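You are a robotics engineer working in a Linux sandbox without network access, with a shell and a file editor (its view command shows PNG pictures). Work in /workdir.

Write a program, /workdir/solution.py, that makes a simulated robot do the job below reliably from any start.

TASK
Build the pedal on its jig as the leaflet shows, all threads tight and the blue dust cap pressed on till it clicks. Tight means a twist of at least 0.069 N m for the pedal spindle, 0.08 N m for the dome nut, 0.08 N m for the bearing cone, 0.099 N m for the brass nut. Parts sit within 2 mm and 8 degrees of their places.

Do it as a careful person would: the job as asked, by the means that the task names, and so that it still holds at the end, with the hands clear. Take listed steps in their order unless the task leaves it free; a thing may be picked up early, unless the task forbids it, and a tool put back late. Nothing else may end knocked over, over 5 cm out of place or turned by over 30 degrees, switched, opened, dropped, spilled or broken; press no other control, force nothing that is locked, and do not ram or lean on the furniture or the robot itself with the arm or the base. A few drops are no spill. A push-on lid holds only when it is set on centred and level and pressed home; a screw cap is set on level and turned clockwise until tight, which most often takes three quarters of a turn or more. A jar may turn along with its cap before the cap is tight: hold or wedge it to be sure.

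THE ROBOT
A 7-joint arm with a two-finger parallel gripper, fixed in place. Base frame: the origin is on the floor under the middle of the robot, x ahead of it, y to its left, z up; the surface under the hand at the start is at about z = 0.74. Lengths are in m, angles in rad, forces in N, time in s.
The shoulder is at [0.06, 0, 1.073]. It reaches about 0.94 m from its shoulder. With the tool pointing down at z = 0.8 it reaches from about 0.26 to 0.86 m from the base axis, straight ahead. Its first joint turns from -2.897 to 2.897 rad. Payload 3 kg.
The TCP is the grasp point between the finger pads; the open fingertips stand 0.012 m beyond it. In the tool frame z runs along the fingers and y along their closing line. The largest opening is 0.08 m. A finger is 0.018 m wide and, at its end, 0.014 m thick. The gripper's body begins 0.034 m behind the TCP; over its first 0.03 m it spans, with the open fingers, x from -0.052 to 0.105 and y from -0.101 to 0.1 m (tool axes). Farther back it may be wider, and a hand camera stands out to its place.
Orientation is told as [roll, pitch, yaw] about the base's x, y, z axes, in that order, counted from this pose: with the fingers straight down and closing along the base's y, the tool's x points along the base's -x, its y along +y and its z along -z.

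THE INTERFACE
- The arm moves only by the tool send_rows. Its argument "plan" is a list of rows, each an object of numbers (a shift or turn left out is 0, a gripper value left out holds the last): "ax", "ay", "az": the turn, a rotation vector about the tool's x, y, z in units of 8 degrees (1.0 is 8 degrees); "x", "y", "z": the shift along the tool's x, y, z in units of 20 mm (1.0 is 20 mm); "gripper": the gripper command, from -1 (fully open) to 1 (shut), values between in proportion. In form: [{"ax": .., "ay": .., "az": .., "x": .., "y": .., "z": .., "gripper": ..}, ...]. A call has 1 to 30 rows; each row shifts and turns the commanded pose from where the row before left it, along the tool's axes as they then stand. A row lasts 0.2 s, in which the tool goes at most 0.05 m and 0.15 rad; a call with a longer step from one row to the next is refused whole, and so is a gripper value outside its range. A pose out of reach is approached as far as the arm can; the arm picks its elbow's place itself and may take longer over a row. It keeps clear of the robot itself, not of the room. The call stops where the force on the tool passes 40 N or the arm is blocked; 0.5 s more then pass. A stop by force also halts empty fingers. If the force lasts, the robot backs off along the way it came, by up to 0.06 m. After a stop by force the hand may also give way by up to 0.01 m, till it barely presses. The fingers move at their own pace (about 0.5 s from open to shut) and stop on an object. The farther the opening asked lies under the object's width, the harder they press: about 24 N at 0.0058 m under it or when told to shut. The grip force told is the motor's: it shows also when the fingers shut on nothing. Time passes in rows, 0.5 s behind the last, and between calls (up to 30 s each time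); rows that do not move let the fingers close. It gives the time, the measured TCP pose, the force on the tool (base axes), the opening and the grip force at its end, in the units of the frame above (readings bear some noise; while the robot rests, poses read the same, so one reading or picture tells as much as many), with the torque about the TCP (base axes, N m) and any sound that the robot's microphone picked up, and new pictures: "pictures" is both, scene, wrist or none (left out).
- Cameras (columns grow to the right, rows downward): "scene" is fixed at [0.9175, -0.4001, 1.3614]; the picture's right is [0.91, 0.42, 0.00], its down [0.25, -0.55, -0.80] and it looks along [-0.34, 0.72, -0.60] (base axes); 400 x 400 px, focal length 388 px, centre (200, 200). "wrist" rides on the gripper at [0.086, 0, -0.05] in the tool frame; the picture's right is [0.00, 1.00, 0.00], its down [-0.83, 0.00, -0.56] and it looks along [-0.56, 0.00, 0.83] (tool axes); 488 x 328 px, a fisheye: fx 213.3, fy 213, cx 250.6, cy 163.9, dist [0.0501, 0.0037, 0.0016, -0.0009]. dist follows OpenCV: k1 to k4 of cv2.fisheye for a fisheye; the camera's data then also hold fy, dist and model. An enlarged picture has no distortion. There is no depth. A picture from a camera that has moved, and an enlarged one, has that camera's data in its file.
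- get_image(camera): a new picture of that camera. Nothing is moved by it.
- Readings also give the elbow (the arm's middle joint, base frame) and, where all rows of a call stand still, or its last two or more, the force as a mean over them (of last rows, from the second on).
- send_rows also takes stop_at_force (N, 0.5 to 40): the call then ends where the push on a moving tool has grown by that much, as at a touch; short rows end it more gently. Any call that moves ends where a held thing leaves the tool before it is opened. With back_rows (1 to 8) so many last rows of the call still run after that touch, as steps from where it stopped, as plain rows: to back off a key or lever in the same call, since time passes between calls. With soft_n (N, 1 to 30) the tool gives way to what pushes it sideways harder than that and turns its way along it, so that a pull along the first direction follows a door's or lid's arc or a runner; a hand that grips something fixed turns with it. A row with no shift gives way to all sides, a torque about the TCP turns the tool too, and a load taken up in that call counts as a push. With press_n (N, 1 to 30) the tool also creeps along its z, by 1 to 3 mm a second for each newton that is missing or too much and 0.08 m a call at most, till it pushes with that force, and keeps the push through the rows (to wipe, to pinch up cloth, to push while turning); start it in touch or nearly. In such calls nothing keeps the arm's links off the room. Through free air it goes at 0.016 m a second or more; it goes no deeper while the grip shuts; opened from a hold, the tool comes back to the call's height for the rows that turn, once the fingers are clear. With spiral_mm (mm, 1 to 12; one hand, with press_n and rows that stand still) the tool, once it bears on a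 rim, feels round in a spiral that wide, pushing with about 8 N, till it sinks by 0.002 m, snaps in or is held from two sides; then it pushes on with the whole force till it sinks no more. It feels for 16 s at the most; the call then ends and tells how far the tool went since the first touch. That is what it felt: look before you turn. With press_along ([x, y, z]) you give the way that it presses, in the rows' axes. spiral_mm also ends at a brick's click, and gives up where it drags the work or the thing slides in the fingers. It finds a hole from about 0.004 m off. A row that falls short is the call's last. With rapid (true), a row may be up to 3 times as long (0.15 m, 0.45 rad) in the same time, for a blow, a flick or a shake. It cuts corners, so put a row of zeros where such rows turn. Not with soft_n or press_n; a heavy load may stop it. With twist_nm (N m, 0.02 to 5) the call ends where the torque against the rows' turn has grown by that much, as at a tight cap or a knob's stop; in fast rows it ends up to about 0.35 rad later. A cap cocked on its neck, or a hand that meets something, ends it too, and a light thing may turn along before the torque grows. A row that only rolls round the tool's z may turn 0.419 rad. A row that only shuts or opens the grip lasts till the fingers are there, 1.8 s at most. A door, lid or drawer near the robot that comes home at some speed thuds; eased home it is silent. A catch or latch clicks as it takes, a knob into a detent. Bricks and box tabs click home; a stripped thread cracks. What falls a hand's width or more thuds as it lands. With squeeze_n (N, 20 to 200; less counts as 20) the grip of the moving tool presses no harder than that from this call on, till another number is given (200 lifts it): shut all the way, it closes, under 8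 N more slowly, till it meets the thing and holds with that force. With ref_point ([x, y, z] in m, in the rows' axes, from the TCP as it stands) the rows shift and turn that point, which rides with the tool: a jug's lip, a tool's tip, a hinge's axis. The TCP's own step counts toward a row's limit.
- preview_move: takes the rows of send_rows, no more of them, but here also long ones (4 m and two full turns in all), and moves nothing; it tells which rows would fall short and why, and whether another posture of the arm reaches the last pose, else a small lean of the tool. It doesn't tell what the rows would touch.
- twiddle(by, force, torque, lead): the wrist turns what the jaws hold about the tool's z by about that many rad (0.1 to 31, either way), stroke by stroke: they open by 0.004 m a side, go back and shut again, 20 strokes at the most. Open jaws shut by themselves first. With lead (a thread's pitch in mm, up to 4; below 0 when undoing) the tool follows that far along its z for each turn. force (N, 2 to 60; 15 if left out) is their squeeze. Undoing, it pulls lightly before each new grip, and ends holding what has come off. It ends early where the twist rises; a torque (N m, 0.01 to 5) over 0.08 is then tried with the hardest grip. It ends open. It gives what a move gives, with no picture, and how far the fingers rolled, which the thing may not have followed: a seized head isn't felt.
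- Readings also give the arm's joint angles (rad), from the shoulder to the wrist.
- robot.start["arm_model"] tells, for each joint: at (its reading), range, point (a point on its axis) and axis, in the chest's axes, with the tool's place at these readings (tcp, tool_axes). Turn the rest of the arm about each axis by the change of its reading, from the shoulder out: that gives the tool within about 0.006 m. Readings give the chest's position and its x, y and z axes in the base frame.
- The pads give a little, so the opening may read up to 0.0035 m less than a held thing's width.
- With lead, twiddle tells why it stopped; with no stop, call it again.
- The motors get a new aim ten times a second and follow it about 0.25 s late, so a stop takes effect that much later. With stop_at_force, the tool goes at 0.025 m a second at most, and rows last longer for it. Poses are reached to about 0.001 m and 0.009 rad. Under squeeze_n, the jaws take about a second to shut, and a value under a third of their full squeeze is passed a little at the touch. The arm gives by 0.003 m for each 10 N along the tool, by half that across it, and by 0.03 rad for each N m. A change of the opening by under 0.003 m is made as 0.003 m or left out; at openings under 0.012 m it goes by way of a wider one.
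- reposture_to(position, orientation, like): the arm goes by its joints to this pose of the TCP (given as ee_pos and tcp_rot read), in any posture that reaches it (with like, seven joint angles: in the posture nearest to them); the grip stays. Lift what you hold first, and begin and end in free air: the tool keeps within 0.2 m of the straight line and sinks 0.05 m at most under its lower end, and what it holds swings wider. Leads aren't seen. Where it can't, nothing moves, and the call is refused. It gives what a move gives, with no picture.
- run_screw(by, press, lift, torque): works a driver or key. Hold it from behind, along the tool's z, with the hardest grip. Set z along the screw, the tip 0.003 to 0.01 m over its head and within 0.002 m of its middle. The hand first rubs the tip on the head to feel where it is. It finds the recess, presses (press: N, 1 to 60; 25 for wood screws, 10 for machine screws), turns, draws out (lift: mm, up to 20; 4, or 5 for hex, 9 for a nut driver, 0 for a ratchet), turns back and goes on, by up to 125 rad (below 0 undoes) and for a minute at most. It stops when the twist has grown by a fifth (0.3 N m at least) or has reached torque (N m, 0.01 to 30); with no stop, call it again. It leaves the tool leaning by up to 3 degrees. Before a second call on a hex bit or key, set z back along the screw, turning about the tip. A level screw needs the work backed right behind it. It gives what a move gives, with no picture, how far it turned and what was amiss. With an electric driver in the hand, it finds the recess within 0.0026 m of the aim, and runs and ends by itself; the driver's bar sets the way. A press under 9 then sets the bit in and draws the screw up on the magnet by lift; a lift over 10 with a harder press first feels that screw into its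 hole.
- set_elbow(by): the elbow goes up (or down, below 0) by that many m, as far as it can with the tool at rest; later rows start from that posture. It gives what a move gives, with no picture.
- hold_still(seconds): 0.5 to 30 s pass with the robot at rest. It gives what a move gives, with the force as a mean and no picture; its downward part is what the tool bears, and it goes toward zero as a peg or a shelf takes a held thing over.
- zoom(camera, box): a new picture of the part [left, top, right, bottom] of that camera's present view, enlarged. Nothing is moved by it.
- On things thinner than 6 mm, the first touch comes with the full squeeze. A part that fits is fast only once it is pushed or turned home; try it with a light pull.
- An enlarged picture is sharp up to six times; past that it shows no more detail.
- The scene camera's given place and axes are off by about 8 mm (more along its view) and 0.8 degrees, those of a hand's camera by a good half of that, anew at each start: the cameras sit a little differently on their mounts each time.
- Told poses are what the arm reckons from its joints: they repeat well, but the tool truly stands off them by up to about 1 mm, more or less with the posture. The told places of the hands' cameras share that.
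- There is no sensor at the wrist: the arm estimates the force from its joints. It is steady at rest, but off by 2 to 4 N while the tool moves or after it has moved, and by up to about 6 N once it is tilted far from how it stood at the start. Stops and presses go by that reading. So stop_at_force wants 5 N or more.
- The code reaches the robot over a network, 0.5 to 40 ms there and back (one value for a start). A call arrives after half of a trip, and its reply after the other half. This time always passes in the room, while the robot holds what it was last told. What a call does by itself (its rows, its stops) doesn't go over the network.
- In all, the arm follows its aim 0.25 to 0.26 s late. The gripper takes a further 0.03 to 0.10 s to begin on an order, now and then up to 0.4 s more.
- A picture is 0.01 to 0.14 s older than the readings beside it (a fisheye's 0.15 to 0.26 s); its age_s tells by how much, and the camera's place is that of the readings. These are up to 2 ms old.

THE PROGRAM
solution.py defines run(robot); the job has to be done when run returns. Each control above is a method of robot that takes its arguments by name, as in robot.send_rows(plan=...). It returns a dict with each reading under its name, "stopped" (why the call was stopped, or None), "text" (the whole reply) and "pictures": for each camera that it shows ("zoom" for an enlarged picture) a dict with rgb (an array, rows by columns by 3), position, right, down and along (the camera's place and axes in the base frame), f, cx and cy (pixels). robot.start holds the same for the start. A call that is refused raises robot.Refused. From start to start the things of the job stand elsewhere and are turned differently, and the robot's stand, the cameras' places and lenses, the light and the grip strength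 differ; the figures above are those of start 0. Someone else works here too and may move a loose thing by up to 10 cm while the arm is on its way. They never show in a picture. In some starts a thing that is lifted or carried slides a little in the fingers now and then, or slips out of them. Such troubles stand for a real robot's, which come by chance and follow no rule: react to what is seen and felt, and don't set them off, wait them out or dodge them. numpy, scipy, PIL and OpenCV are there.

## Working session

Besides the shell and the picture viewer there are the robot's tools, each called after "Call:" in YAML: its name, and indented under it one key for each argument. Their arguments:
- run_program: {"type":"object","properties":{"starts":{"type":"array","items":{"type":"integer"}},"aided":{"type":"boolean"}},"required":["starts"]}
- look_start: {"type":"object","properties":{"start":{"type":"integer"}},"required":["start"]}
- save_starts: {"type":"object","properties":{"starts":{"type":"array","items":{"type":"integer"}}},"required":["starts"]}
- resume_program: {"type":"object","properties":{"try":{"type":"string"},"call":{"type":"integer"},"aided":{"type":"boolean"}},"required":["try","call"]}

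Start 0 reads:
time: 0.0
ee_pos: [0.3146, 0.437, 1.0301]
tcp_rot: [0.0, 0.0, 0.0]
contact_force: [0.0, 0.0, 0.0]
ft_torque: [0.0, 0.0, 0.0]
opening: 0.0801
gripper_force: 0.0
joint angles: [1.016, -0.077, 0.028, 2.272, 0.002, 0.948, 1.042]
elbow: [0.0891, 0.05, 1.3939]
chest position: [0.0, 0.0, 1.0727]
chest axes: [[1.0, 0.0, 0.0], [0.0, 1.0, 0.0], [0.0, 0.0, 1.0]]
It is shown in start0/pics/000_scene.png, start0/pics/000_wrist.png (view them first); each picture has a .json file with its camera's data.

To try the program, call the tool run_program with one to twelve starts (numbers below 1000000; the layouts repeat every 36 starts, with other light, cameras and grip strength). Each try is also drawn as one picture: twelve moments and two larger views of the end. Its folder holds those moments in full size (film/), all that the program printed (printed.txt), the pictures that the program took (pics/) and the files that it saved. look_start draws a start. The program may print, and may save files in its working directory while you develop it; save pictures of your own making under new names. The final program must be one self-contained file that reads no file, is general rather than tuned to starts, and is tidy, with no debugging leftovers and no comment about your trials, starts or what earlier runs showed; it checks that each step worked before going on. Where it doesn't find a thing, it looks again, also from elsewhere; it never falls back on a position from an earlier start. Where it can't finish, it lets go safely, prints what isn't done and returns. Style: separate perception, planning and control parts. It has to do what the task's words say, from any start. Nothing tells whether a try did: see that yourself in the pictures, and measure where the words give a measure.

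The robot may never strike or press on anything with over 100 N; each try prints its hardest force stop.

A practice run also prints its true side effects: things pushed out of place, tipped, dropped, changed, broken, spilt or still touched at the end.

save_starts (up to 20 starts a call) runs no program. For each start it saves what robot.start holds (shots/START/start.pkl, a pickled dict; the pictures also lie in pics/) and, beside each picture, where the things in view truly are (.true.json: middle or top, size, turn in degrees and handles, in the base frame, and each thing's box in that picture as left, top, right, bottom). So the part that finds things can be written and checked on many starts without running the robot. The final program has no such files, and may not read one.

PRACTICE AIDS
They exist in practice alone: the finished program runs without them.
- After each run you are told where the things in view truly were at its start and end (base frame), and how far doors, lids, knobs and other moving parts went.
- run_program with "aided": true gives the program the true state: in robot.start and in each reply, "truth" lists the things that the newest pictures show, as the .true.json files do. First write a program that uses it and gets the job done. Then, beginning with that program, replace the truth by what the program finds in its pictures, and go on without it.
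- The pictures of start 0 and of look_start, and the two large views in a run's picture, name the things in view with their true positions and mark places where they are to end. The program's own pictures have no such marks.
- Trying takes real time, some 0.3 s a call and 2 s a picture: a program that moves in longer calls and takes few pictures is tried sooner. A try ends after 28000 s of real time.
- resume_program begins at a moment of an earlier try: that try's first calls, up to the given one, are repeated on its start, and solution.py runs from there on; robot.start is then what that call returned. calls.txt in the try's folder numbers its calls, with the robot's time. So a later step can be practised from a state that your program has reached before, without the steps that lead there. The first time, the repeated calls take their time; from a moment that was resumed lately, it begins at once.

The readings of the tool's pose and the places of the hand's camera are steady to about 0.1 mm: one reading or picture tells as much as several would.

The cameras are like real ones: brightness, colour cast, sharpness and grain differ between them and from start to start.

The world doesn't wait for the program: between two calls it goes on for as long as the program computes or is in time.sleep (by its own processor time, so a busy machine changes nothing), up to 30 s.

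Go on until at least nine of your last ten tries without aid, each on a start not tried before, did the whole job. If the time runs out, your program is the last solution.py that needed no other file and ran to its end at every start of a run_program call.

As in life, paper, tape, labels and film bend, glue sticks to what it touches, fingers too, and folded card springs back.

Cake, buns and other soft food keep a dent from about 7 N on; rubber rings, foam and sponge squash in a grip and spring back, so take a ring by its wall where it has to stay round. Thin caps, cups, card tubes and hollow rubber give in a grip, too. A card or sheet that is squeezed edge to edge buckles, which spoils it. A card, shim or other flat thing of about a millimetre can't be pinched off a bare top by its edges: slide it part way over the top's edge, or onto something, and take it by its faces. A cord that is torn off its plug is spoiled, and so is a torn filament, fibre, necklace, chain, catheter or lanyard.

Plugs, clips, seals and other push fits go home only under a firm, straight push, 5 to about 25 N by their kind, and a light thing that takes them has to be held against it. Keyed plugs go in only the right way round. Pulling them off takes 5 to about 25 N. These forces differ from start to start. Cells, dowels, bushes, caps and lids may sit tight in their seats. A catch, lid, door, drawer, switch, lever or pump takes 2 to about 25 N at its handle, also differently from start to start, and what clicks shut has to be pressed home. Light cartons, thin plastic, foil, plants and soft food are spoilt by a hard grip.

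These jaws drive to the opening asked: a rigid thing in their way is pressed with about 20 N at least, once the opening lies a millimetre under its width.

```bash
cd /workdir; ls -laR . | head -50; cat start0/pics/*.json
```

```text
.:
total 16
drwxr-xr-x  4 agent agent 4096 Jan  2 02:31 .
drwxr-xr-x 22 root  root  4096 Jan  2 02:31 ..
drwxr-xr-x  2 agent agent 4096 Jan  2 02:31 pics
drwxr-xr-x  3 agent agent 4096 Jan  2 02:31 start0

./pics:
total 8
drwxr-xr-x 2 agent agent 4096 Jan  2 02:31 .
drwxr-xr-x 4 agent agent 4096 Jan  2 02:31 ..

./start0:
total 12
drwxr-xr-x 3 agent agent 4096 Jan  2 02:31 .
drwxr-xr-x 4 agent agent 4096 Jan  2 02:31 ..
drwxr-xr-x 2 agent agent 4096 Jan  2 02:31 pics

./start0/pics:
total 488
drwxr-xr-x 2 agent agent   4096 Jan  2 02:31 .
drwxr-xr-x 3 agent agent   4096 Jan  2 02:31 ..
-rw-r--r-- 1 agent agent    195 Jan  1  1970 000_scene.json
-rw-r--r-- 1 agent agent 265838 Jan  1  1970 000_scene.png
-rw-r--r-- 1 agent agent    273 Jan  1  1970 000_wrist.json
-rw-r--r-- 1 agent agent 215864 Jan  1  1970 000_wrist.png
{"position": [0.9175, -0.4001, 1.3614], "right": [0.9075, 0.42, 0.0], "down": [0.2526, -0.5458, -0.7989], "along": [-0.3356, 0.725, -0.6014], "f": 388.1, "cx": 200.0, "cy": 200.0, "age_s": 0.092}{"position": [0.2269, 0.4377, 1.0808], "right": [0.0007, 1.0, -0.0005], "down": [0.8266, -0.0003, 0.5628], "along": [0.5628, -0.0008, -0.8266], "f": 213.3, "cx": 250.6, "cy": 163.9, "fy": 213.0, "dist": [0.0501, 0.0037, 0.0016, -0.0009], "model": "fisheye", "age_s": 0.219}
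```

View /workdir/start0/pics/000_scene.png

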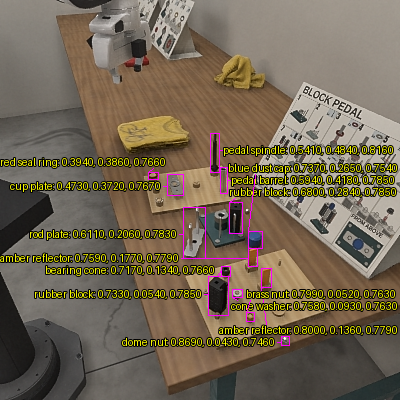

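View /workdir/start0/pics/000_wrist.png

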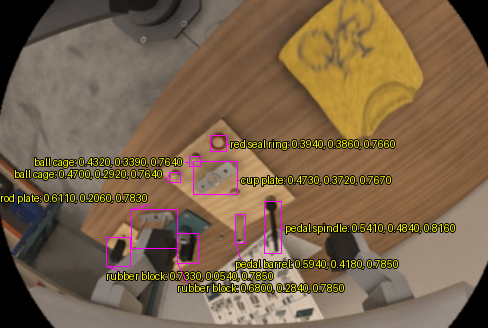

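Call:
save_starts:
  starts: [0,1,2,3,4,5,6,7,8,9,10,11,12,13,14,15,16,17,18,19]

```text
shots/0: start.pkl, pics/000_scene.true.json, pics/000_wrist.true.json
shots/1: start.pkl, pics/000_scene.true.json, pics/000_wrist.true.json
shots/2: start.pkl, pics/000_scene.true.json, pics/000_wrist.true.json
shots/3: start.pkl, pics/000_scene.true.json, pics/000_wrist.true.json
shots/4: start.pkl, pics/000_scene.true.json, pics/000_wrist.true.json
shots/5: start.pkl, pics/000_scene.true.json, pics/000_wrist.true.json
shots/6: start.pkl, pics/000_scene.true.json, pics/000_wrist.true.json
shots/7: start.pkl, pics/000_scene.true.json, pics/000_wrist.true.json
shots/8: start.pkl, pics/000_scene.true.json, pics/000_wrist.true.json
shots/9: start.pkl, pics/000_scene.true.json, pics/000_wrist.true.json
shots/10: start.pkl, pics/000_scene.true.json, pics/000_wrist.true.json
shots/11: start.pkl, pics/000_scene.true.json, pics/000_wrist.true.json
shots/12: start.pkl, pics/000_scene.true.json, pics/000_wrist.true.json
shots/13: start.pkl, pics/000_scene.true.json, pics/000_wrist.true.json
shots/14: start.pkl, pics/000_scene.true.json, pics/000_wrist.true.json
shots/15: start.pkl, pics/000_scene.true.json, pics/000_wrist.true.json
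shots/16: start.pkl, pics/000_scene.true.json, pics/000_wrist.true.json
shots/17: start.pkl, pics/000_scene.true.json, pics/000_wrist.true.json
shots/18: start.pkl, pics/000_scene.true.json, pics/000_wrist.true.json
shots/19: start.pkl, pics/000_scene.true.json, pics/000_wrist.true.json
```

```bash
cd /workdir; nproc; free -g; python3 -c "import cv2, scipy, numpy; print(cv2.__version__, scipy.__version__, numpy.__version__)"; python3 --version; pip list 2>/dev/null | head -50
```

```text
2
               total        used        free      shared  buff/cache   available
Mem:               3           0           3           0           0           3
Swap:              0           0           0
4.12.0 1.16.1 2.3.5
Python 3.13.15
```

```bash
cd /workdir; cat shots/0/pics/000_scene.true.json; echo; cat shots/0/pics/000_wrist.true.json; python3 -c "
import pickle
d=pickle.load(open('shots/0/start.pkl','rb'))
for k,v in d.items():
    if k=='pictures':
        for c,p in v.items(): print(c,{a:(b if a!='rgb' else b.shape) for a,b in p.items()})
    else: print(k,repr(v))
"; ls shots/0/pics pics
```

```text
{"time_s": 0.0, "things": [{"name": "red seal ring", "centre": [0.394, 0.386, 0.766], "size": [0.028, 0.028, 0.005], "yaw": -51.0, "tilt": 0, "foot_top_z": [0.764, 0.769], "box": [148, 172, 158, 179]}, {"name": "ball cage", "centre": [0.432, 0.339, 0.764], "size": [0.022, 0.021, 0.004], "yaw": -51.0, "tilt": 0, "foot_top_z": [0.762, 0.766]}, {"name": "ball cage", "centre": [0.47, 0.292, 0.764], "size": [0.022, 0.021, 0.004], "yaw": -51.0, "tilt": 0, "foot_top_z": [0.762, 0.766]}, {"name": "rod plate", "centre": [0.611, 0.206, 0.783], "size": [0.095, 0.034, 0.086], "yaw": 101.0, "tilt": 0, "foot_top_z": [0.74, 0.826], "box": [183, 207, 205, 258]}, {"name": "pedal barrel",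 "centre": [0.594, 0.418, 0.785], "size": [0.017, 0.016, 0.07], "yaw": -51.0, "tilt": 0, "foot_top_z": [0.75, 0.82], "box": [220, 167, 227, 193]}, {"name": "rubber block", "centre": [0.733, 0.054, 0.785], "size": [0.029, 0.026, 0.07], "yaw": -12.0, "tilt": 0, "foot_top_z": [0.75, 0.82], "box": [208, 276, 228, 315]}, {"name": "amber reflector", "centre": [0.759, 0.177, 0.779], "size": [0.004, 0.016, 0.058], "yaw": -45.0, "tilt": 0, "foot_top_z": [0.75, 0.808], "box": [248, 248, 257, 266]}, {"name": "rubber block", "centre": [0.68, 0.284, 0.785], "size": [0.029, 0.026, 0.07], "yaw": 104.0, "tilt": 0, "foot_top_z": [0.75, 0.82], "box": [229, 202, 242, 233]}, {"name": "amber reflector", "centre": [0.8, 0.136, 0.779], "size": [0.004, 0.016, 0.058], "yaw": -45.0, "tilt": 0, "foot_top_z": [0.75, 0.808], "box": [261, 268, 271, 287]}, {"name": "cup plate", "centre": [0.473, 0.372, 0.767], "size": [0.095, 0.034, 0.006], "yaw": -51.0, "tilt": 0, "foot_top_z": [0.764, 0.77], "box": [167, 174, 183, 195]}, {"name": "cone washer", "centre": [0.758, 0.093, 0.763], "size": [0.018, 0.017, 0.002], "yaw": -45.0, "tilt": 0, "foot_top_z": [0.762, 0.764], "box": [232, 289, 242, 297]}, {"name": "pedal spindle", "centre": [0.541, 0.484, 0.816], "size": [0.026, 0.025, 0.129], "yaw": -51.0, "tilt": 0, "foot_top_z": [0.752, 0.881], "box": [210, 133, 219, 172]}, {"name": "dome nut", "centre": [0.869, 0.043, 0.746], "size": [0.011, 0.013, 0.013], "yaw": 23.0, "tilt": 0, "foot_top_z": [0.74, 0.753], "box": [281, 336, 289, 345]}, {"name": "bearing cone", "centre": [0.717, 0.134, 0.766], "size": [0.02, 0.019, 0.012], "yaw": -45.0, "tilt": 0, "foot_top_z": [0.76, 0.772], "box": [221, 266, 230, 276]}, {"name": "brass nut", "centre": [0.799, 0.052, 0.763], "size": [0.013, 0.015, 0.007], "yaw": -45.0, "tilt":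 0, "foot_top_z": [0.76, 0.767], "box": [246, 312, 254, 321]}, {"name": "blue dust cap", "centre": [0.737, 0.265, 0.754], "size": [0.031, 0.031, 0.029], "yaw": 114.0, "tilt": 0, "foot_top_z": [0.74, 0.769], "box": [248, 231, 262, 248]}]}
{"time_s": 0.0, "things": [{"name": "red seal ring", "centre": [0.394, 0.386, 0.766], "size": [0.028, 0.028, 0.005], "yaw": -51.0, "tilt": 0, "foot_top_z": [0.764, 0.769], "box": [210, 135, 226, 151]}, {"name": "ball cage", "centre": [0.432, 0.339, 0.764], "size": [0.022, 0.021, 0.004], "yaw": -51.0, "tilt": 0, "foot_top_z": [0.762, 0.766], "box": [189, 156, 200, 166]}, {"name": "ball cage", "centre": [0.47, 0.292, 0.764], "size": [0.022, 0.021, 0.004], "yaw": -51.0, "tilt": 0, "foot_top_z": [0.762, 0.766], "box": [169, 172, 180, 182]}, {"name": "rod plate", "centre": [0.611, 0.206, 0.783], "size": [0.095, 0.034, 0.086], "yaw": 101.0, "tilt": 0, "foot_top_z": [0.74, 0.826], "box": [131, 209, 177, 248]}, {"name": "pedal barrel", "centre": [0.594, 0.418, 0.785], "size": [0.017, 0.016, 0.07], "yaw": -51.0, "tilt": 0, "foot_top_z": [0.75, 0.82], "box": [235, 214, 245, 243]}, {"name": "rubber block", "centre": [0.733, 0.054, 0.785], "size": [0.029, 0.026, 0.07], "yaw": -12.0, "tilt": 0, "foot_top_z": [0.75, 0.82], "box": [106, 237, 130, 266]}, {"name": "amber reflector", "centre": [0.759, 0.177, 0.779], "size": [0.004, 0.016, 0.058], "yaw": -45.0, "tilt": 0, "foot_top_z": [0.75, 0.808]}, {"name": "rubber block", "centre": [0.68, 0.284, 0.785], "size": [0.029, 0.026, 0.07], "yaw": 104.0, "tilt": 0, "foot_top_z": [0.75, 0.82], "box": [177, 233, 198, 263]}, {"name": "amber reflector", "centre": [0.8, 0.136, 0.779], "size": [0.004, 0.016, 0.058], "yaw": -45.0, "tilt": 0, "foot_top_z": [0.75, 0.808]}, {"name": "cup plate", "centre": [0.473, 0.372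, 0.767], "size": [0.095, 0.034, 0.006], "yaw": -51.0, "tilt": 0, "foot_top_z": [0.764, 0.77], "box": [193, 161, 237, 194]}, {"name": "cone washer", "centre": [0.758, 0.093, 0.763], "size": [0.018, 0.017, 0.002], "yaw": -45.0, "tilt": 0, "foot_top_z": [0.762, 0.764]}, {"name": "pedal spindle", "centre": [0.541, 0.484, 0.816], "size": [0.026, 0.025, 0.129], "yaw": -51.0, "tilt": 0, "foot_top_z": [0.752, 0.881], "box": [264, 201, 281, 253]}, {"name": "dome nut", "centre": [0.869, 0.043, 0.746], "size": [0.011, 0.013, 0.013], "yaw": 23.0, "tilt": 0, "foot_top_z": [0.74, 0.753]}, {"name": "bearing cone", "centre": [0.717, 0.134, 0.766], "size": [0.02, 0.019, 0.012], "yaw": -45.0, "tilt": 0, "foot_top_z": [0.76, 0.772]}, {"name": "brass nut", "centre": [0.799, 0.052, 0.763], "size": [0.013, 0.015, 0.007], "yaw": -45.0, "tilt": 0, "foot_top_z": [0.76, 0.767]}, {"name": "blue dust cap", "centre": [0.737, 0.265, 0.754], "size": [0.031, 0.031, 0.029], "yaw": 114.0, "tilt": 0, "foot_top_z": [0.74, 0.769]}]}stopped None
text 'time: 0.0\nee_pos: [0.3146, 0.437, 1.0301]\ntcp_rot: [0.0, 0.0, 0.0]\ncontact_force: [0.0, 0.0, 0.0]\nft_torque: [0.0, 0.0, 0.0]\nopening: 0.0801\ngripper_force: 0.0\njoint angles: [1.016, -0.077, 0.028, 2.272, 0.002, 0.948, 1.042]\nelbow: [0.0891, 0.05, 1.3939]\nchest position: [0.0, 0.0, 1.0727]\nchest axes: [[1.0, 0.0, 0.0], [0.0, 1.0, 0.0], [0.0, 0.0, 1.0]]'
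time 0.0
ee_pos [0.3146, 0.437, 1.0301]
tcp_rot [0.0, 0.0, 0.0]
contact_force [0.0, 0.0, 0.0]
ft_torque [0.0, 0.0, 0.0]
opening 0.0801
gripper_force 0.0
joint angles [1.016, -0.077, 0.028, 2.272, 0.002, 0.948, 1.042]
elbow [0.0891, 0.05, 1.3939]
chest position [0.0, 0.0, 1.0727]
chest axes [[1.0, 0.0, 0.0], [0.0, 1.0, 0.0], [0.0, 0.0, 1.0]]
scene {'position': array([ 0.9175, -0.4001,  1.3614]), 'right': array([0.9075, 0.42  , 0.    ]), 'down': array([ 0.2526, -0.5458, -0.7989]), 'along': array([-0.3356,  0.725 , -0.6014]), 'f': 388.1, 'cx': 200.0, 'cy': 200.0, 'age_s': 0.092, 'rgb': (400, 400, 3)}
wrist {'position': array([0.2269, 0.4377, 1.0808]), 'right': array([ 7.e-04,  1.e+00, -5.e-04]), 'down': array([ 8.266e-01, -3.000e-04,  5.628e-01]), 'along': array([ 5.628e-01, -8.000e-04, -8.266e-01]), 'f': 213.3, 'cx': 250.6, 'cy': 163.9, 'fy': 213.0, 'dist': array([ 0.0501,  0.0037,  0.0016, -0.0009]), 'model': 'fisheye', 'age_s': 0.219, 'rgb': (328, 488, 3)}
arm_model {'at': [1.01491, -0.07732, 0.02827, 2.27207, 0.00262, 0.94684, 1.04161], 'range': [[-2.86234, 2.86234], [-1.72788, 1.72788], [-2.86234, 2.86234], [0.10472, 3.03687], [-2.86234, 2.86234], [-0.57596, 3.12414], [-3.64774, 2.07694]], 'point': [[0.06, 0.0, 0.0], [0.06, 0.0, 0.0], [0.0471, -0.0207, 0.3151], [0.0885, 0.0503, 0.3214], [0.27, 0.3611, 0.1641], [0.27, 0.3611, 0.1641], [0.3144, 0.437, 0.0571]], 'axis': [[0.0, 0.0, 1.0], [-0.8495, 0.5276, 0.0], [-0.0408, -0.0656, 0.997], [-0.864, 0.5035, -0.0022], [0.4098, 0.7006, -0.5842], [-0.8632, 0.5048, -0.0001], [0.0001, 0.0, -1.0]], 'slides': [False, False, False, False, False, False, False], 'tcp': [0.3145, 0.437, -0.0429], 'tool_axes': [[-1.0, 0.0, -0.0001], [0.0, 1.0, 0.0], [0.0001, 0.0, -1.0]]}
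pics:

shots/0/pics:
000_scene.json
000_scene.png
000_scene.true.json
000_wrist.json
000_wrist.png
000_wrist.true.json
```

```bash
cd /workdir; cat > solution.py <<'E'
def run(robot):
    for box in ([230,70,400,290],[255,75,345,165],[310,90,400,180],[235,135,325,225],[300,160,390,250],[280,200,370,290],[135,125,245,235],[170,190,270,290],[195,250,305,360]):
        r = robot.zoom(camera='scene', box=box)
        p = r['pictures']['zoom']
        print(box, p['rgb'].shape, p['f'], p['cx'], p['cy'])
    print(r['text'])
E
```

```text
(no output)
```

Call:
run_program:
  starts: [0]

```text
start 0: the program ran to its end; ended at 0 s after 9 calls; force stops 0; side effects: none; picture: runs/002_start0/film.png
truly, at the start (base frame, m): red seal ring middle [0.394, 0.386, 0.766], turned -51.0 degrees; ball cage middle [0.432, 0.339, 0.764], turned -51.0 degrees; ball cage middle [0.47, 0.292, 0.764], turned -51.0 degrees; rod plate middle [0.611, 0.206, 0.783], turned 101.0 degrees; pedal barrel middle [0.594, 0.418, 0.785], turned -51.0 degrees; rubber block middle [0.733, 0.054, 0.785], turned -12.0 degrees; amber reflector middle [0.759, 0.177, 0.779], turned -45.0 degrees; rubber block middle [0.68, 0.284, 0.785], turned 104.0 degrees; amber reflector middle [0.8, 0.136, 0.779], turned -45.0 degrees; cup plate middle [0.473, 0.372, 0.767], turned -51.0 degrees; cone washer middle [0.758, 0.093, 0.763], turned -45.0 degrees; pedal spindle middle [0.541, 0.484, 0.816], turned -51.0 degrees; dome nut middle [0.869, 0.043, 0.746], turned 23.0 degrees; bearing cone middle [0.717, 0.134, 0.766], turned -45.0 degrees; brass nut middle [0.799, 0.052, 0.763], turned -45.0 degrees; blue dust cap middle [0.737, 0.265, 0.754], turned 114.0 degrees
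truly, at the end (base frame, m): red seal ring middle [0.394, 0.386, 0.766], turned -51.0 degrees; ball cage middle [0.432, 0.339, 0.764], turned -51.0 degrees; ball cage middle [0.47, 0.292, 0.764], turned -51.0 degrees; rod plate middle [0.611, 0.206, 0.783], turned 101.0 degrees; pedal barrel middle [0.594, 0.418, 0.785], turned -51.0 degrees; rubber block middle [0.733, 0.054, 0.785], turned -12.0 degrees; amber reflector middle [0.759, 0.177, 0.779], turned -45.0 degrees; rubber block middle [0.68, 0.284, 0.785], turned 104.0 degrees; amber reflector middle [0.8, 0.136, 0.779], turned -45.0 degrees; cup plate middle [0.473, 0.372, 0.767], turned -51.0 degrees; cone washer middle [0.758, 0.093, 0.763], turned -45.0 degrees; pedal spindle middle [0.541, 0.484, 0.816], turned -51.0 degrees; dome nut middle [0.869, 0.043, 0.746], turned 23.0 degrees; bearing cone middle [0.717, 0.134, 0.766], turned -45.0 degrees; brass nut middle [0.799, 0.052, 0.763], turned -45.0 degrees; blue dust cap middle [0.737, 0.265, 0.754], turned 114.0 degrees
[230, 70, 400, 290] (400, 400, 3) 705.6 36.4 236.4
[255, 75, 345, 165] (400, 400, 3) 1724.8 -244.4 555.6
[310, 90, 400, 180] (400, 400, 3) 1724.8 -488.9 488.9
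[235, 135, 325, 225] (400, 400, 3) 1724.8 -155.6 288.9
[300, 160, 390, 250] (400, 400, 3) 1724.8 -444.4 177.8
[280, 200, 370, 290] (400, 400, 3) 1724.8 -355.6 0.0
[135, 125, 245, 235] (400, 400, 3) 1411.2 236.4 272.7
[170, 190, 270, 290] (400, 400, 3) 1552.3 120.0 40.0
[195, 250, 305, 360] (400, 400, 3) 1411.2 18.2 -181.8
3.64 times; it has an f, cx and cy of its own
```

```bash
cd /workdir; ls -R runs/002_start0; python3 -c "
from PIL import Image
import glob
f=sorted(glob.glob('runs/002_start0/pics/*zoom*.png'))
print(f)
W=Image.new('RGB',(1800,1800))
for i,x in enumerate(f):
    W.paste(Image.open(x).resize((600,600),Image.LANCZOS),((i%3)*600,(i//3)*600))
W.save('m.png')
"
```

```text
runs/002_start0:
calls.txt
film
film.png
pics
printed.txt
solution.py

runs/002_start0/film:
00_0s.png
01_0s.png
02_0s.png
03_0s.png
04_0s.png
05_0s.png
06_0s.png
07_0s.png
08_0s.png
09_0s.png
10_0s.png
11_0s.png

runs/002_start0/pics:
000_scene.json
000_scene.png
000_wrist.json
000_wrist.png
001_zoom.json
001_zoom.png
002_zoom.json
002_zoom.png
003_zoom.json
003_zoom.png
004_zoom.json
004_zoom.png
005_zoom.json
005_zoom.png
006_zoom.json
006_zoom.png
007_zoom.json
007_zoom.png
008_zoom.json
008_zoom.png
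009_zoom.json
009_zoom.png
['runs/002_start0/pics/001_zoom.png', 'runs/002_start0/pics/002_zoom.png', 'runs/002_start0/pics/003_zoom.png', 'runs/002_start0/pics/004_zoom.png', 'runs/002_start0/pics/005_zoom.png', 'runs/002_start0/pics/006_zoom.png', 'runs/002_start0/pics/007_zoom.png', 'runs/002_start0/pics/008_zoom.png', 'runs/002_start0/pics/009_zoom.png']
```

View /workdir/m.png

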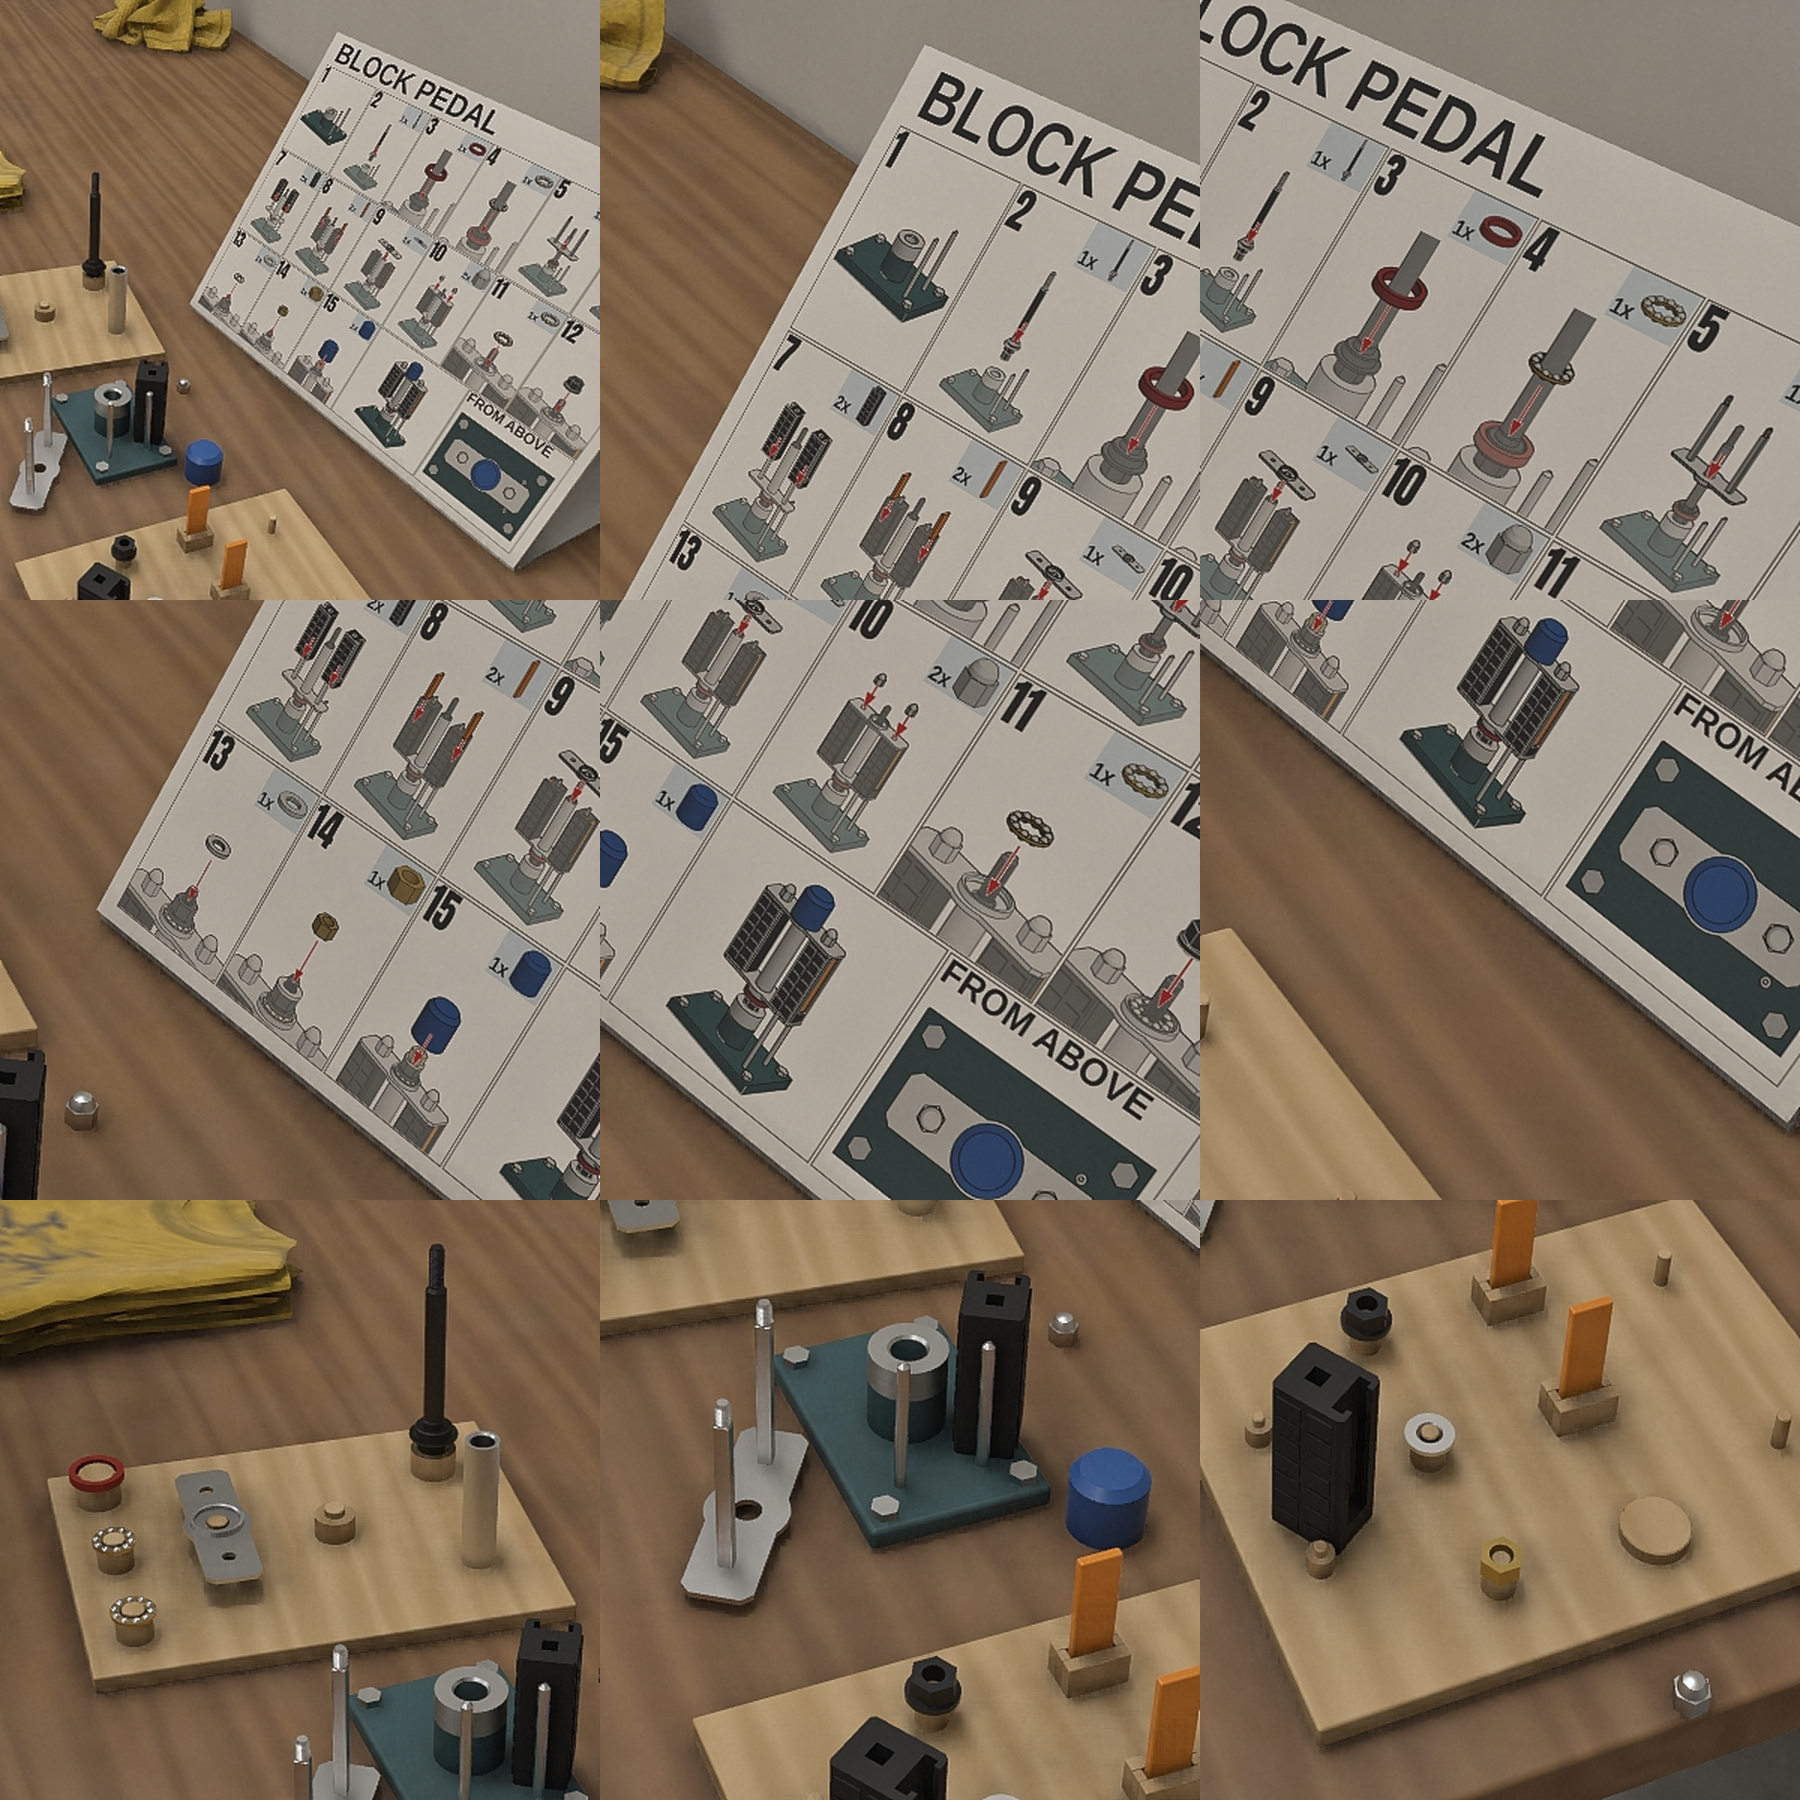

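```bash
cd /workdir; python3 -c "
from PIL import Image
W=Image.new('RGB',(2000,1600))
for i in range(20):
    W.paste(Image.open(f'shots/{i}/pics/000_scene.png'),((i%5)*400,(i//5)*400))
W.save('m.png')
W=Image.new('RGB',(488*4,328*5))
for i in range(20):
    W.paste(Image.open(f'shots/{i}/pics/000_wrist.png'),((i%4)*488,(i//4)*328))
W.save('m2.png')
"
python3 - <<'E'
import json,pickle
for i in range(20):
    d=pickle.load(open(f'/workdir/shots/{i}/start.pkl','rb'))
    th={}
    for c in ('scene','wrist'):
        for t in json.load(open(f'/workdir/shots/{i}/pics/000_{c}.true.json'))['things']:
            th[(t['name'],tuple(t['centre']))]=t
    print(i,d['ee_pos'],d['tcp_rot'],d['chest position'],d['pictures']['scene']['position'],d['pictures']['scene']['f'], len(th))
    print('   ',' | '.join(f"{k[0]} {k[1][0]},{k[1][1]},{k[1][2]} y{t['yaw']:.0f}"+(f" T{t['tilt']}" if t['tilt'] else '') for k,t in sorted(th.items())))
E
```

```text
0 [0.3146, 0.437, 1.0301] [0.0, 0.0, 0.0] [0.0, 0.0, 1.0727] [ 0.9175 -0.4001  1.3614] 388.1 16
    amber reflector 0.759,0.177,0.779 y-45 | amber reflector 0.8,0.136,0.779 y-45 | ball cage 0.432,0.339,0.764 y-51 | ball cage 0.47,0.292,0.764 y-51 | bearing cone 0.717,0.134,0.766 y-45 | blue dust cap 0.737,0.265,0.754 y114 | brass nut 0.799,0.052,0.763 y-45 | cone washer 0.758,0.093,0.763 y-45 | cup plate 0.473,0.372,0.767 y-51 | dome nut 0.869,0.043,0.746 y23 | pedal barrel 0.594,0.418,0.785 y-51 | pedal spindle 0.541,0.484,0.816 y-51 | red seal ring 0.394,0.386,0.766 y-51 | rod plate 0.611,0.206,0.783 y101 | rubber block 0.68,0.284,0.785 y104 | rubber block 0.733,0.054,0.785 y-12
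1 [0.5337, 0.0649, 1.0319] [0.0, 0.0, 0.0] [0.0001, 0.0002, 1.0731] [ 0.9024 -0.2047  1.3894] 438.2 16
    amber reflector 0.741,0.274,0.779 y-45 | amber reflector 0.782,0.233,0.779 y-45 | ball cage 0.45,0.421,0.764 y-42 | ball cage 0.495,0.38,0.764 y-42 | bearing cone 0.698,0.232,0.766 y-45 | brass nut 0.78,0.149,0.763 y-45 | cone washer 0.739,0.191,0.763 y-45 | cup plate 0.485,0.459,0.767 y-42 | dome nut 0.534,0.264,0.746 y-10 | dome nut 0.808,0.252,0.756 y-102 | pedal barrel 0.598,0.524,0.785 y-42 | pedal spindle 0.535,0.581,0.816 y-42 | red seal ring 0.406,0.461,0.766 y-42 | rod plate 0.366,0.552,0.783 y-155 | rubber block 0.52,0.22,0.775 y-30 | rubber block 0.542,0.31,0.754 y45 T90
2 [0.1052, 0.3869, 1.0485] [0.002, 0.0, 0.0] [-0.0001, 0.0, 1.073] [ 0.8703 -0.2663  1.5413] 428.6 16
    amber reflector 0.747,0.224,0.779 y-42 | amber reflector 0.79,0.185,0.779 y-42 | ball cage 0.43,0.373,0.764 y-41 | ball cage 0.474,0.333,0.764 y-41 | bearing cone 0.707,0.179,0.766 y-42 | blue dust cap 0.774,0.056,0.764 y-68 | brass nut 0.792,0.101,0.763 y-42 | cone washer 0.749,0.14,0.763 y-42 | cup plate 0.464,0.412,0.767 y-41 | folded yellow t-shirt 0.265,0.683,0.771 y-44 | pedal barrel 0.576,0.478,0.785 y-41 | pedal spindle 0.512,0.535,0.816 y-41 | red seal ring 0.385,0.413,0.766 y-41 | rod plate 0.441,0.602,0.783 y26 | rubber block 0.568,0.177,0.775 y-71 | rubber block 0.706,0.407,0.775 y-168
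3 [0.1059, 0.4439, 1.1077] [0.0, 0.0, 0.0] [-0.0001, -0.0001, 1.0731] [-0.0045  0.4543  1.6641] 445.9 13
    amber reflector 0.738,0.422,0.779 y-45 | amber reflector 0.779,0.381,0.779 y-45 | ball cage 0.415,0.529,0.764 y-53 | ball cage 0.451,0.481,0.764 y-53 | bearing cone 0.695,0.379,0.766 y-45 | blue dust cap 0.719,0.559,0.754 y53 | cup plate 0.456,0.56,0.767 y-53 | pedal barrel 0.579,0.604,0.785 y-53 | pedal spindle 0.527,0.671,0.816 y-53 | red seal ring 0.378,0.577,0.766 y-53 | rod plate 0.344,0.672,0.783 y28 | rubber block 0.636,0.351,0.785 y-121 | rubber block 0.724,0.169,0.775 y-150
4 [0.0987, 0.4751, 1.0713] [0.0, 0.0, 0.0] [0.0, -0.0001, 1.073] [ 0.932  -0.5216  1.6401] 546.4 16
    amber reflector 0.693,0.28,0.779 y-45 | amber reflector 0.734,0.239,0.779 y-45 | ball cage 0.394,0.39,0.764 y-54 | bearing cone 0.65,0.237,0.766 y-45 | blue dust cap 0.647,0.471,0.754 y-2 | brass nut 0.732,0.155,0.763 y-45 | cone washer 0.691,0.196,0.763 y-45 | cup plate 0.401,0.469,0.767 y-54 | folded yellow t-shirt 0.23,0.718,0.771 y-44 | folded yellow t-shirt 0.234,0.728,0.75 y-46 | pedal barrel 0.525,0.509,0.785 y-54 | pedal spindle 0.476,0.578,0.816 y-54 | red seal ring 0.324,0.487,0.766 y-54 | rod plate 0.581,0.458,0.792 y132 T4 | rubber block 0.493,0.249,0.775 y-96 | rubber block 0.573,0.317,0.775 y-158
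5 [0.392, 0.1242, 1.0939] [-0.002, 0.002, 0.003] [0.0001, 0.0, 1.0729] [-0.1068  0.4465  1.4309] 469.0 14
    amber reflector 0.737,0.318,0.779 y-49 | amber reflector 0.775,0.274,0.779 y-49 | ball cage 0.371,0.451,0.764 y-48 | ball cage 0.411,0.407,0.764 y-48 | bearing cone 0.692,0.278,0.766 y-49 | blue dust cap 0.614,0.291,0.755 y-130 T90 | cone washer 0.73,0.234,0.763 y-49 | cup plate 0.41,0.486,0.767 y-48 | pedal barrel 0.529,0.539,0.785 y-48 | pedal spindle 0.473,0.602,0.816 y-48 | red seal ring 0.331,0.496,0.766 y-48 | rod plate 0.717,0.524,0.75 y116 T100 | rubber block 0.557,0.358,0.775 y3 | rubber block 0.626,0.167,0.753 y151 T90
6 [0.3857, -0.0094, 1.052] [0.0, 0.0, 0.0] [0.0002, 0.0001, 1.0729] [ 0.5538 -0.3244  1.606 ] 433.0 16
    amber reflector 0.731,0.194,0.779 y-43 | amber reflector 0.773,0.155,0.779 y-43 | ball cage 0.369,0.347,0.764 y-55 | ball cage 0.404,0.298,0.764 y-55 | bearing cone 0.69,0.15,0.766 y-43 | blue dust cap 0.879,0.277,0.754 y-108 T180 | brass nut 0.775,0.072,0.763 y-43 | cone washer 0.733,0.111,0.763 y-43 | cup plate 0.412,0.376,0.767 y-55 | dome nut 0.885,0.105,0.746 y-180 | pedal barrel 0.537,0.414,0.785 y-55 | pedal spindle 0.488,0.484,0.816 y-55 | red seal ring 0.335,0.396,0.766 y-55 | rod plate 0.604,0.213,0.784 y-180 T6 | rubber block 0.626,0.12,0.785 y-166 | rubber block 0.695,0.355,0.775 y122
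7 [0.4843, -0.0287, 1.0211] [0.0, 0.0, 0.0] [-0.0001, 0.0, 1.0727] [-0.097   0.5022  1.3761] 379.5 16
    amber reflector 0.358,0.244,0.779 y-179 | amber reflector 0.416,0.245,0.779 y-179 | ball cage 0.689,0.337,0.764 y180 | ball cage 0.749,0.336,0.764 y180 | bearing cone 0.415,0.305,0.766 y-179 | brass nut 0.299,0.303,0.763 y-179 | cone washer 0.357,0.304,0.763 y-179 | cup plate 0.749,0.284,0.767 y180 | dome nut 0.276,0.224,0.756 y-61 | dome nut 0.518,0.25,0.756 y-70 | pedal barrel 0.709,0.161,0.785 y180 | pedal spindle 0.794,0.16,0.816 y180 | red seal ring 0.809,0.336,0.766 y180 | rod plate 0.87,0.178,0.784 y-55 T7 | rubber block 0.382,-0.015,0.775 y-64 | rubber block 0.493,0.371,0.775 y-127
8 [0.3591, 0.3264, 1.0566] [0.0, 0.0, 0.0] [-0.0001, -0.0002, 1.0729] [ 0.7621 -0.4403  1.4808] 419.6 16
    amber reflector 0.827,0.175,0.779 y-43 | amber reflector 0.87,0.136,0.779 y-43 | ball cage 0.45,0.318,0.764 y-49 | ball cage 0.489,0.272,0.764 y-49 | bearing cone 0.786,0.132,0.766 y-43 | blue dust cap 0.696,0.16,0.754 y-90 T180 | brass nut 0.871,0.053,0.763 y-43 | cone washer 0.829,0.092,0.763 y-43 | cup plate 0.489,0.352,0.767 y-49 | pedal barrel 0.609,0.403,0.785 y-49 | pedal spindle 0.554,0.467,0.816 y-49 | red seal ring 0.411,0.363,0.766 y-49 | rod plate 0.607,0.224,0.75 y116 T100 | rubber block 0.64,0.174,0.775 y63 | rubber block 0.644,0.091,0.775 y67 | steel parts board 0.521,0.379,0.754 y-49
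9 [0.387, 0.1362, 1.0585] [0.0, 0.002, 0.0] [0.0001, 0.0, 1.0731] [-0.2055  0.4182  1.338 ] 487.9 16
    amber reflector 0.655,0.248,0.779 y-47 | amber reflector 0.694,0.206,0.779 y-47 | ball cage 0.321,0.423,0.764 y-54 | ball cage 0.357,0.374,0.764 y-54 | bearing cone 0.611,0.206,0.766 y-47 | brass nut 0.691,0.122,0.763 y-47 | cone washer 0.651,0.164,0.763 y-47 | cup plate 0.363,0.453,0.767 y-54 | dome nut 0.462,0.337,0.746 y36 | dome nut 0.589,0.418,0.746 y-115 | pedal barrel 0.487,0.495,0.785 y-54 | pedal spindle 0.436,0.563,0.816 y-54 | red seal ring 0.286,0.471,0.766 y-54 | rod plate 0.411,0.489,0.8 y-54 | rubber block 0.476,0.266,0.775 y-22 | rubber block 0.507,0.14,0.753 y-49 T90
10 [0.4713, 0.1151, 1.0214] [0.0, 0.0, 0.0] [0.0001, -0.0001, 1.073] [ 0.7561 -0.2698  1.5492] 489.5 16
    amber reflector 0.705,0.292,0.779 y-45 | amber reflector 0.746,0.251,0.779 y-45 | ball cage 0.36,0.41,0.764 y-38 | ball cage 0.407,0.373,0.764 y-38 | bearing cone 0.663,0.25,0.766 y-45 | brass nut 0.745,0.168,0.763 y-45 | cone washer 0.704,0.209,0.763 y-45 | cup plate 0.392,0.451,0.767 y-38 | dome nut 0.61,0.292,0.746 y-9 | dome nut 0.764,0.088,0.746 y-59 | pedal barrel 0.501,0.523,0.785 y-38 | pedal spindle 0.434,0.576,0.816 y-38 | red seal ring 0.313,0.447,0.766 y-38 | rod plate 0.476,0.406,0.755 y89 T93 | rubber block 0.653,0.093,0.775 y-14 | rubber block 0.824,0.335,0.775 y140
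11 [0.3653, 0.3196, 1.1142] [0.0, 0.0, 0.0] [0.0, 0.0, 1.0728] [-0.1084  0.5562  1.4252] 385.7 14
    amber reflector 0.701,0.238,0.779 y-40 | amber reflector 0.746,0.201,0.779 y-40 | ball cage 0.385,0.37,0.764 y-45 | ball cage 0.428,0.328,0.764 y-45 | bearing cone 0.663,0.192,0.766 y-40 | blue dust cap 0.721,0.332,0.759 y-13 T23 | cup plate 0.422,0.407,0.767 y-45 | pedal barrel 0.538,0.467,0.785 y-45 | pedal spindle 0.478,0.527,0.816 y-45 | red seal ring 0.343,0.413,0.766 y-45 | rod plate 0.272,0.395,0.783 y-38 | rubber block 0.502,0.232,0.775 y88 | rubber block 0.692,-0.004,0.775 y50 | steel parts board 0.452,0.437,0.754 y-45
12 [0.3769, 0.1666, 1.089] [0.0, 0.0, 0.0] [-0.0001, 0.0002, 1.073] [ 0.635  -0.395   1.6253] 349.2 14
    amber reflector 0.74,0.115,0.779 y-45 | amber reflector 0.781,0.074,0.779 y-45 | ball cage 0.436,0.232,0.764 y-40 | ball cage 0.482,0.193,0.764 y-40 | bearing cone 0.698,0.073,0.766 y-45 | blue dust cap 0.757,0.235,0.754 y-22 | cup plate 0.47,0.272,0.767 y-40 | pedal barrel 0.58,0.341,0.785 y-40 | pedal spindle 0.516,0.396,0.816 y-40 | red seal ring 0.39,0.271,0.766 y-40 | rod plate 0.539,0.505,0.783 y131 | rubber block 0.644,0.115,0.775 y-133 | rubber block 0.725,0.274,0.775 y-45 | steel parts board 0.497,0.304,0.754 y-40
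13 [0.2243, 0.4659, 1.0402] [0.0, 0.0, 0.0] [-0.0001, -0.0001, 1.073] [ 0.7891 -0.4932  1.6955] 544.4 16
    amber reflector 0.67,0.323,0.779 y-48 | amber reflector 0.709,0.279,0.779 y-48 | ball cage 0.333,0.494,0.764 y-56 | ball cage 0.367,0.445,0.764 y-56 | bearing cone 0.626,0.283,0.766 y-48 | blue dust cap 0.582,0.462,0.764 y84 | brass nut 0.703,0.196,0.763 y-48 | cone washer 0.664,0.24,0.763 y-48 | cup plate 0.376,0.524,0.767 y-56 | dome nut 0.48,0.237,0.746 y-83 | pedal barrel 0.501,0.56,0.785 y-56 | pedal spindle 0.453,0.631,0.816 y-56 | red seal ring 0.3,0.544,0.766 y-56 | rod plate 0.433,0.362,0.783 y39 | rubber block 0.679,0.44,0.753 y36 T90 | rubber block 0.806,0.289,0.785 y-53
14 [0.2528, 0.4788, 1.0568] [0.0, -0.003, 0.003] [-0.0001, -0.0001, 1.0728] [ 0.5814 -0.2849  1.6014] 348.6 16
    amber reflector 0.729,0.197,0.779 y-45 | amber reflector 0.77,0.156,0.779 y-45 | ball cage 0.394,0.384,0.764 y-75 | ball cage 0.409,0.325,0.764 y-75 | bearing cone 0.687,0.154,0.766 y-45 | blue dust cap 0.605,0.245,0.754 y-3 | cone washer 0.728,0.113,0.763 y-45 | cup plate 0.444,0.397,0.767 y-75 | folded yellow t-shirt 0.265,0.612,0.771 y-44 | folded yellow t-shirt 0.269,0.622,0.75 y-46 | pedal barrel 0.574,0.39,0.785 y-75 | pedal spindle 0.552,0.472,0.816 y-75 | red seal ring 0.378,0.442,0.766 y-75 | rod plate 0.516,0.544,0.783 y-139 | rubber block 0.692,0.375,0.775 y-21 | rubber block 0.726,-0.061,0.775 y-59
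15 [0.3838, 0.2967, 1.0491] [0.0, -0.002, -0.002] [-0.0001, 0.0002, 1.073] [ 0.9531 -0.3206  1.3268] 375.9 16
    amber reflector 0.725,0.264,0.779 y-49 | amber reflector 0.763,0.22,0.779 y-49 | ball cage 0.443,0.407,0.764 y-44 | ball cage 0.487,0.365,0.764 y-44 | bearing cone 0.68,0.225,0.766 y-49 | blue dust cap 0.783,0.419,0.754 y63 | brass nut 0.755,0.137,0.763 y-49 | cone washer 0.717,0.181,0.763 y-49 | cup plate 0.479,0.444,0.767 y-44 | dome nut 0.823,0.082,0.746 y30 | pedal barrel 0.594,0.506,0.785 y-44 | pedal spindle 0.532,0.565,0.816 y-44 | red seal ring 0.4,0.448,0.766 y-44 | rod plate 0.398,0.573,0.783 y-148 | rubber block 0.581,0.335,0.775 y-154 | rubber block 0.628,0.302,0.775 y97
16 [0.4205, 0.0273, 1.0278] [0.0, 0.0, 0.0] [-0.0, 0.0, 1.0731] [ 1.0114 -0.3634  1.4464] 416.1 16
    amber reflector 0.778,0.175,0.779 y-49 | amber reflector 0.816,0.131,0.779 y-49 | ball cage 0.442,0.287,0.764 y-26 | ball cage 0.496,0.26,0.764 y-26 | bearing cone 0.733,0.135,0.766 y-49 | blue dust cap 0.535,0.143,0.754 y20 | brass nut 0.809,0.048,0.763 y-49 | cone washer 0.771,0.092,0.763 y-49 | cup plate 0.465,0.333,0.767 y-26 | dome nut 0.642,0.066,0.745 y-19 T90 | pedal barrel 0.555,0.427,0.785 y-26 | pedal spindle 0.479,0.464,0.816 y-26 | red seal ring 0.388,0.313,0.766 y-26 | rod plate 0.568,0.196,0.783 y-52 | rubber block 0.704,-0.028,0.775 y-131 | rubber block 0.86,-0.018,0.775 y96
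17 [0.2065, 0.3795, 1.0135] [0.0, 0.0, 0.0] [0.0, -0.0001, 1.073] [ 0.9603 -0.2311  1.3898] 423.6 16
    amber reflector 0.67,0.257,0.779 y-45 | amber reflector 0.711,0.216,0.779 y-45 | ball cage 0.312,0.38,0.764 y-49 | ball cage 0.352,0.335,0.764 y-49 | bearing cone 0.627,0.214,0.766 y-45 | brass nut 0.709,0.132,0.763 y-45 | cone washer 0.668,0.173,0.763 y-45 | cup plate 0.351,0.415,0.767 y-49 | dome nut 0.689,0.337,0.746 y-163 | dome nut 0.817,0.24,0.756 y-150 | pedal barrel 0.471,0.467,0.785 y-49 | pedal spindle 0.414,0.53,0.816 y-49 | red seal ring 0.272,0.425,0.766 y-49 | rod plate 0.535,0.25,0.783 y57 | rubber block 0.468,0.342,0.775 y-144 | rubber block 0.622,0.046,0.775 y-105
18 [0.3378, -0.2331, 1.1069] [0.0, 0.0, 0.002] [0.0, 0.0, 1.0731] [ 0.1772 -1.0553  1.7103] 549.5 15
    amber reflector 0.677,-0.39,0.779 y-94 | amber reflector 0.681,-0.332,0.779 y-94 | ball cage 0.477,-0.039,0.764 y-101 | ball cage 0.488,0.02,0.764 y-101 | bearing cone 0.621,-0.328,0.766 y-94 | blue dust cap 0.465,-0.352,0.754 y31 | brass nut 0.613,-0.444,0.763 y-94 | cone washer 0.617,-0.386,0.763 y-94 | cup plate 0.54,0.01,0.767 y-101 | pedal barrel 0.654,-0.053,0.785 y-101 | pedal spindle 0.67,0.031,0.816 y-101 | red seal ring 0.5,0.079,0.766 y-101 | rod plate 0.727,-0.2,0.783 y-110 | rubber block 0.495,-0.475,0.775 y102 | rubber block 0.502,-0.166,0.775 y145
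19 [0.1765, 0.4953, 1.0569] [0.0, 0.0, 0.0] [0.0002, -0.0002, 1.0731] [ 0.472  -0.2473  1.5403] 345.7 16
    amber reflector 0.672,0.242,0.779 y-45 | amber reflector 0.713,0.201,0.779 y-45 | ball cage 0.354,0.439,0.764 y-45 | ball cage 0.396,0.396,0.764 y-45 | bearing cone 0.629,0.199,0.766 y-45 | blue dust cap 0.48,0.207,0.754 y-84 | cup plate 0.391,0.476,0.767 y-45 | folded yellow t-shirt 0.194,0.683,0.771 y-44 | folded yellow t-shirt 0.198,0.692,0.75 y-46 | pedal barrel 0.507,0.535,0.785 y-45 | pedal spindle 0.447,0.595,0.816 y-45 | red seal ring 0.311,0.481,0.766 y-45 | rod plate 0.507,0.325,0.785 y-143 T8 | rubber block 0.574,0.252,0.775 y-36 | rubber block 0.623,0.485,0.775 y-142 | steel parts board 0.42,0.505,0.754 y-45
```

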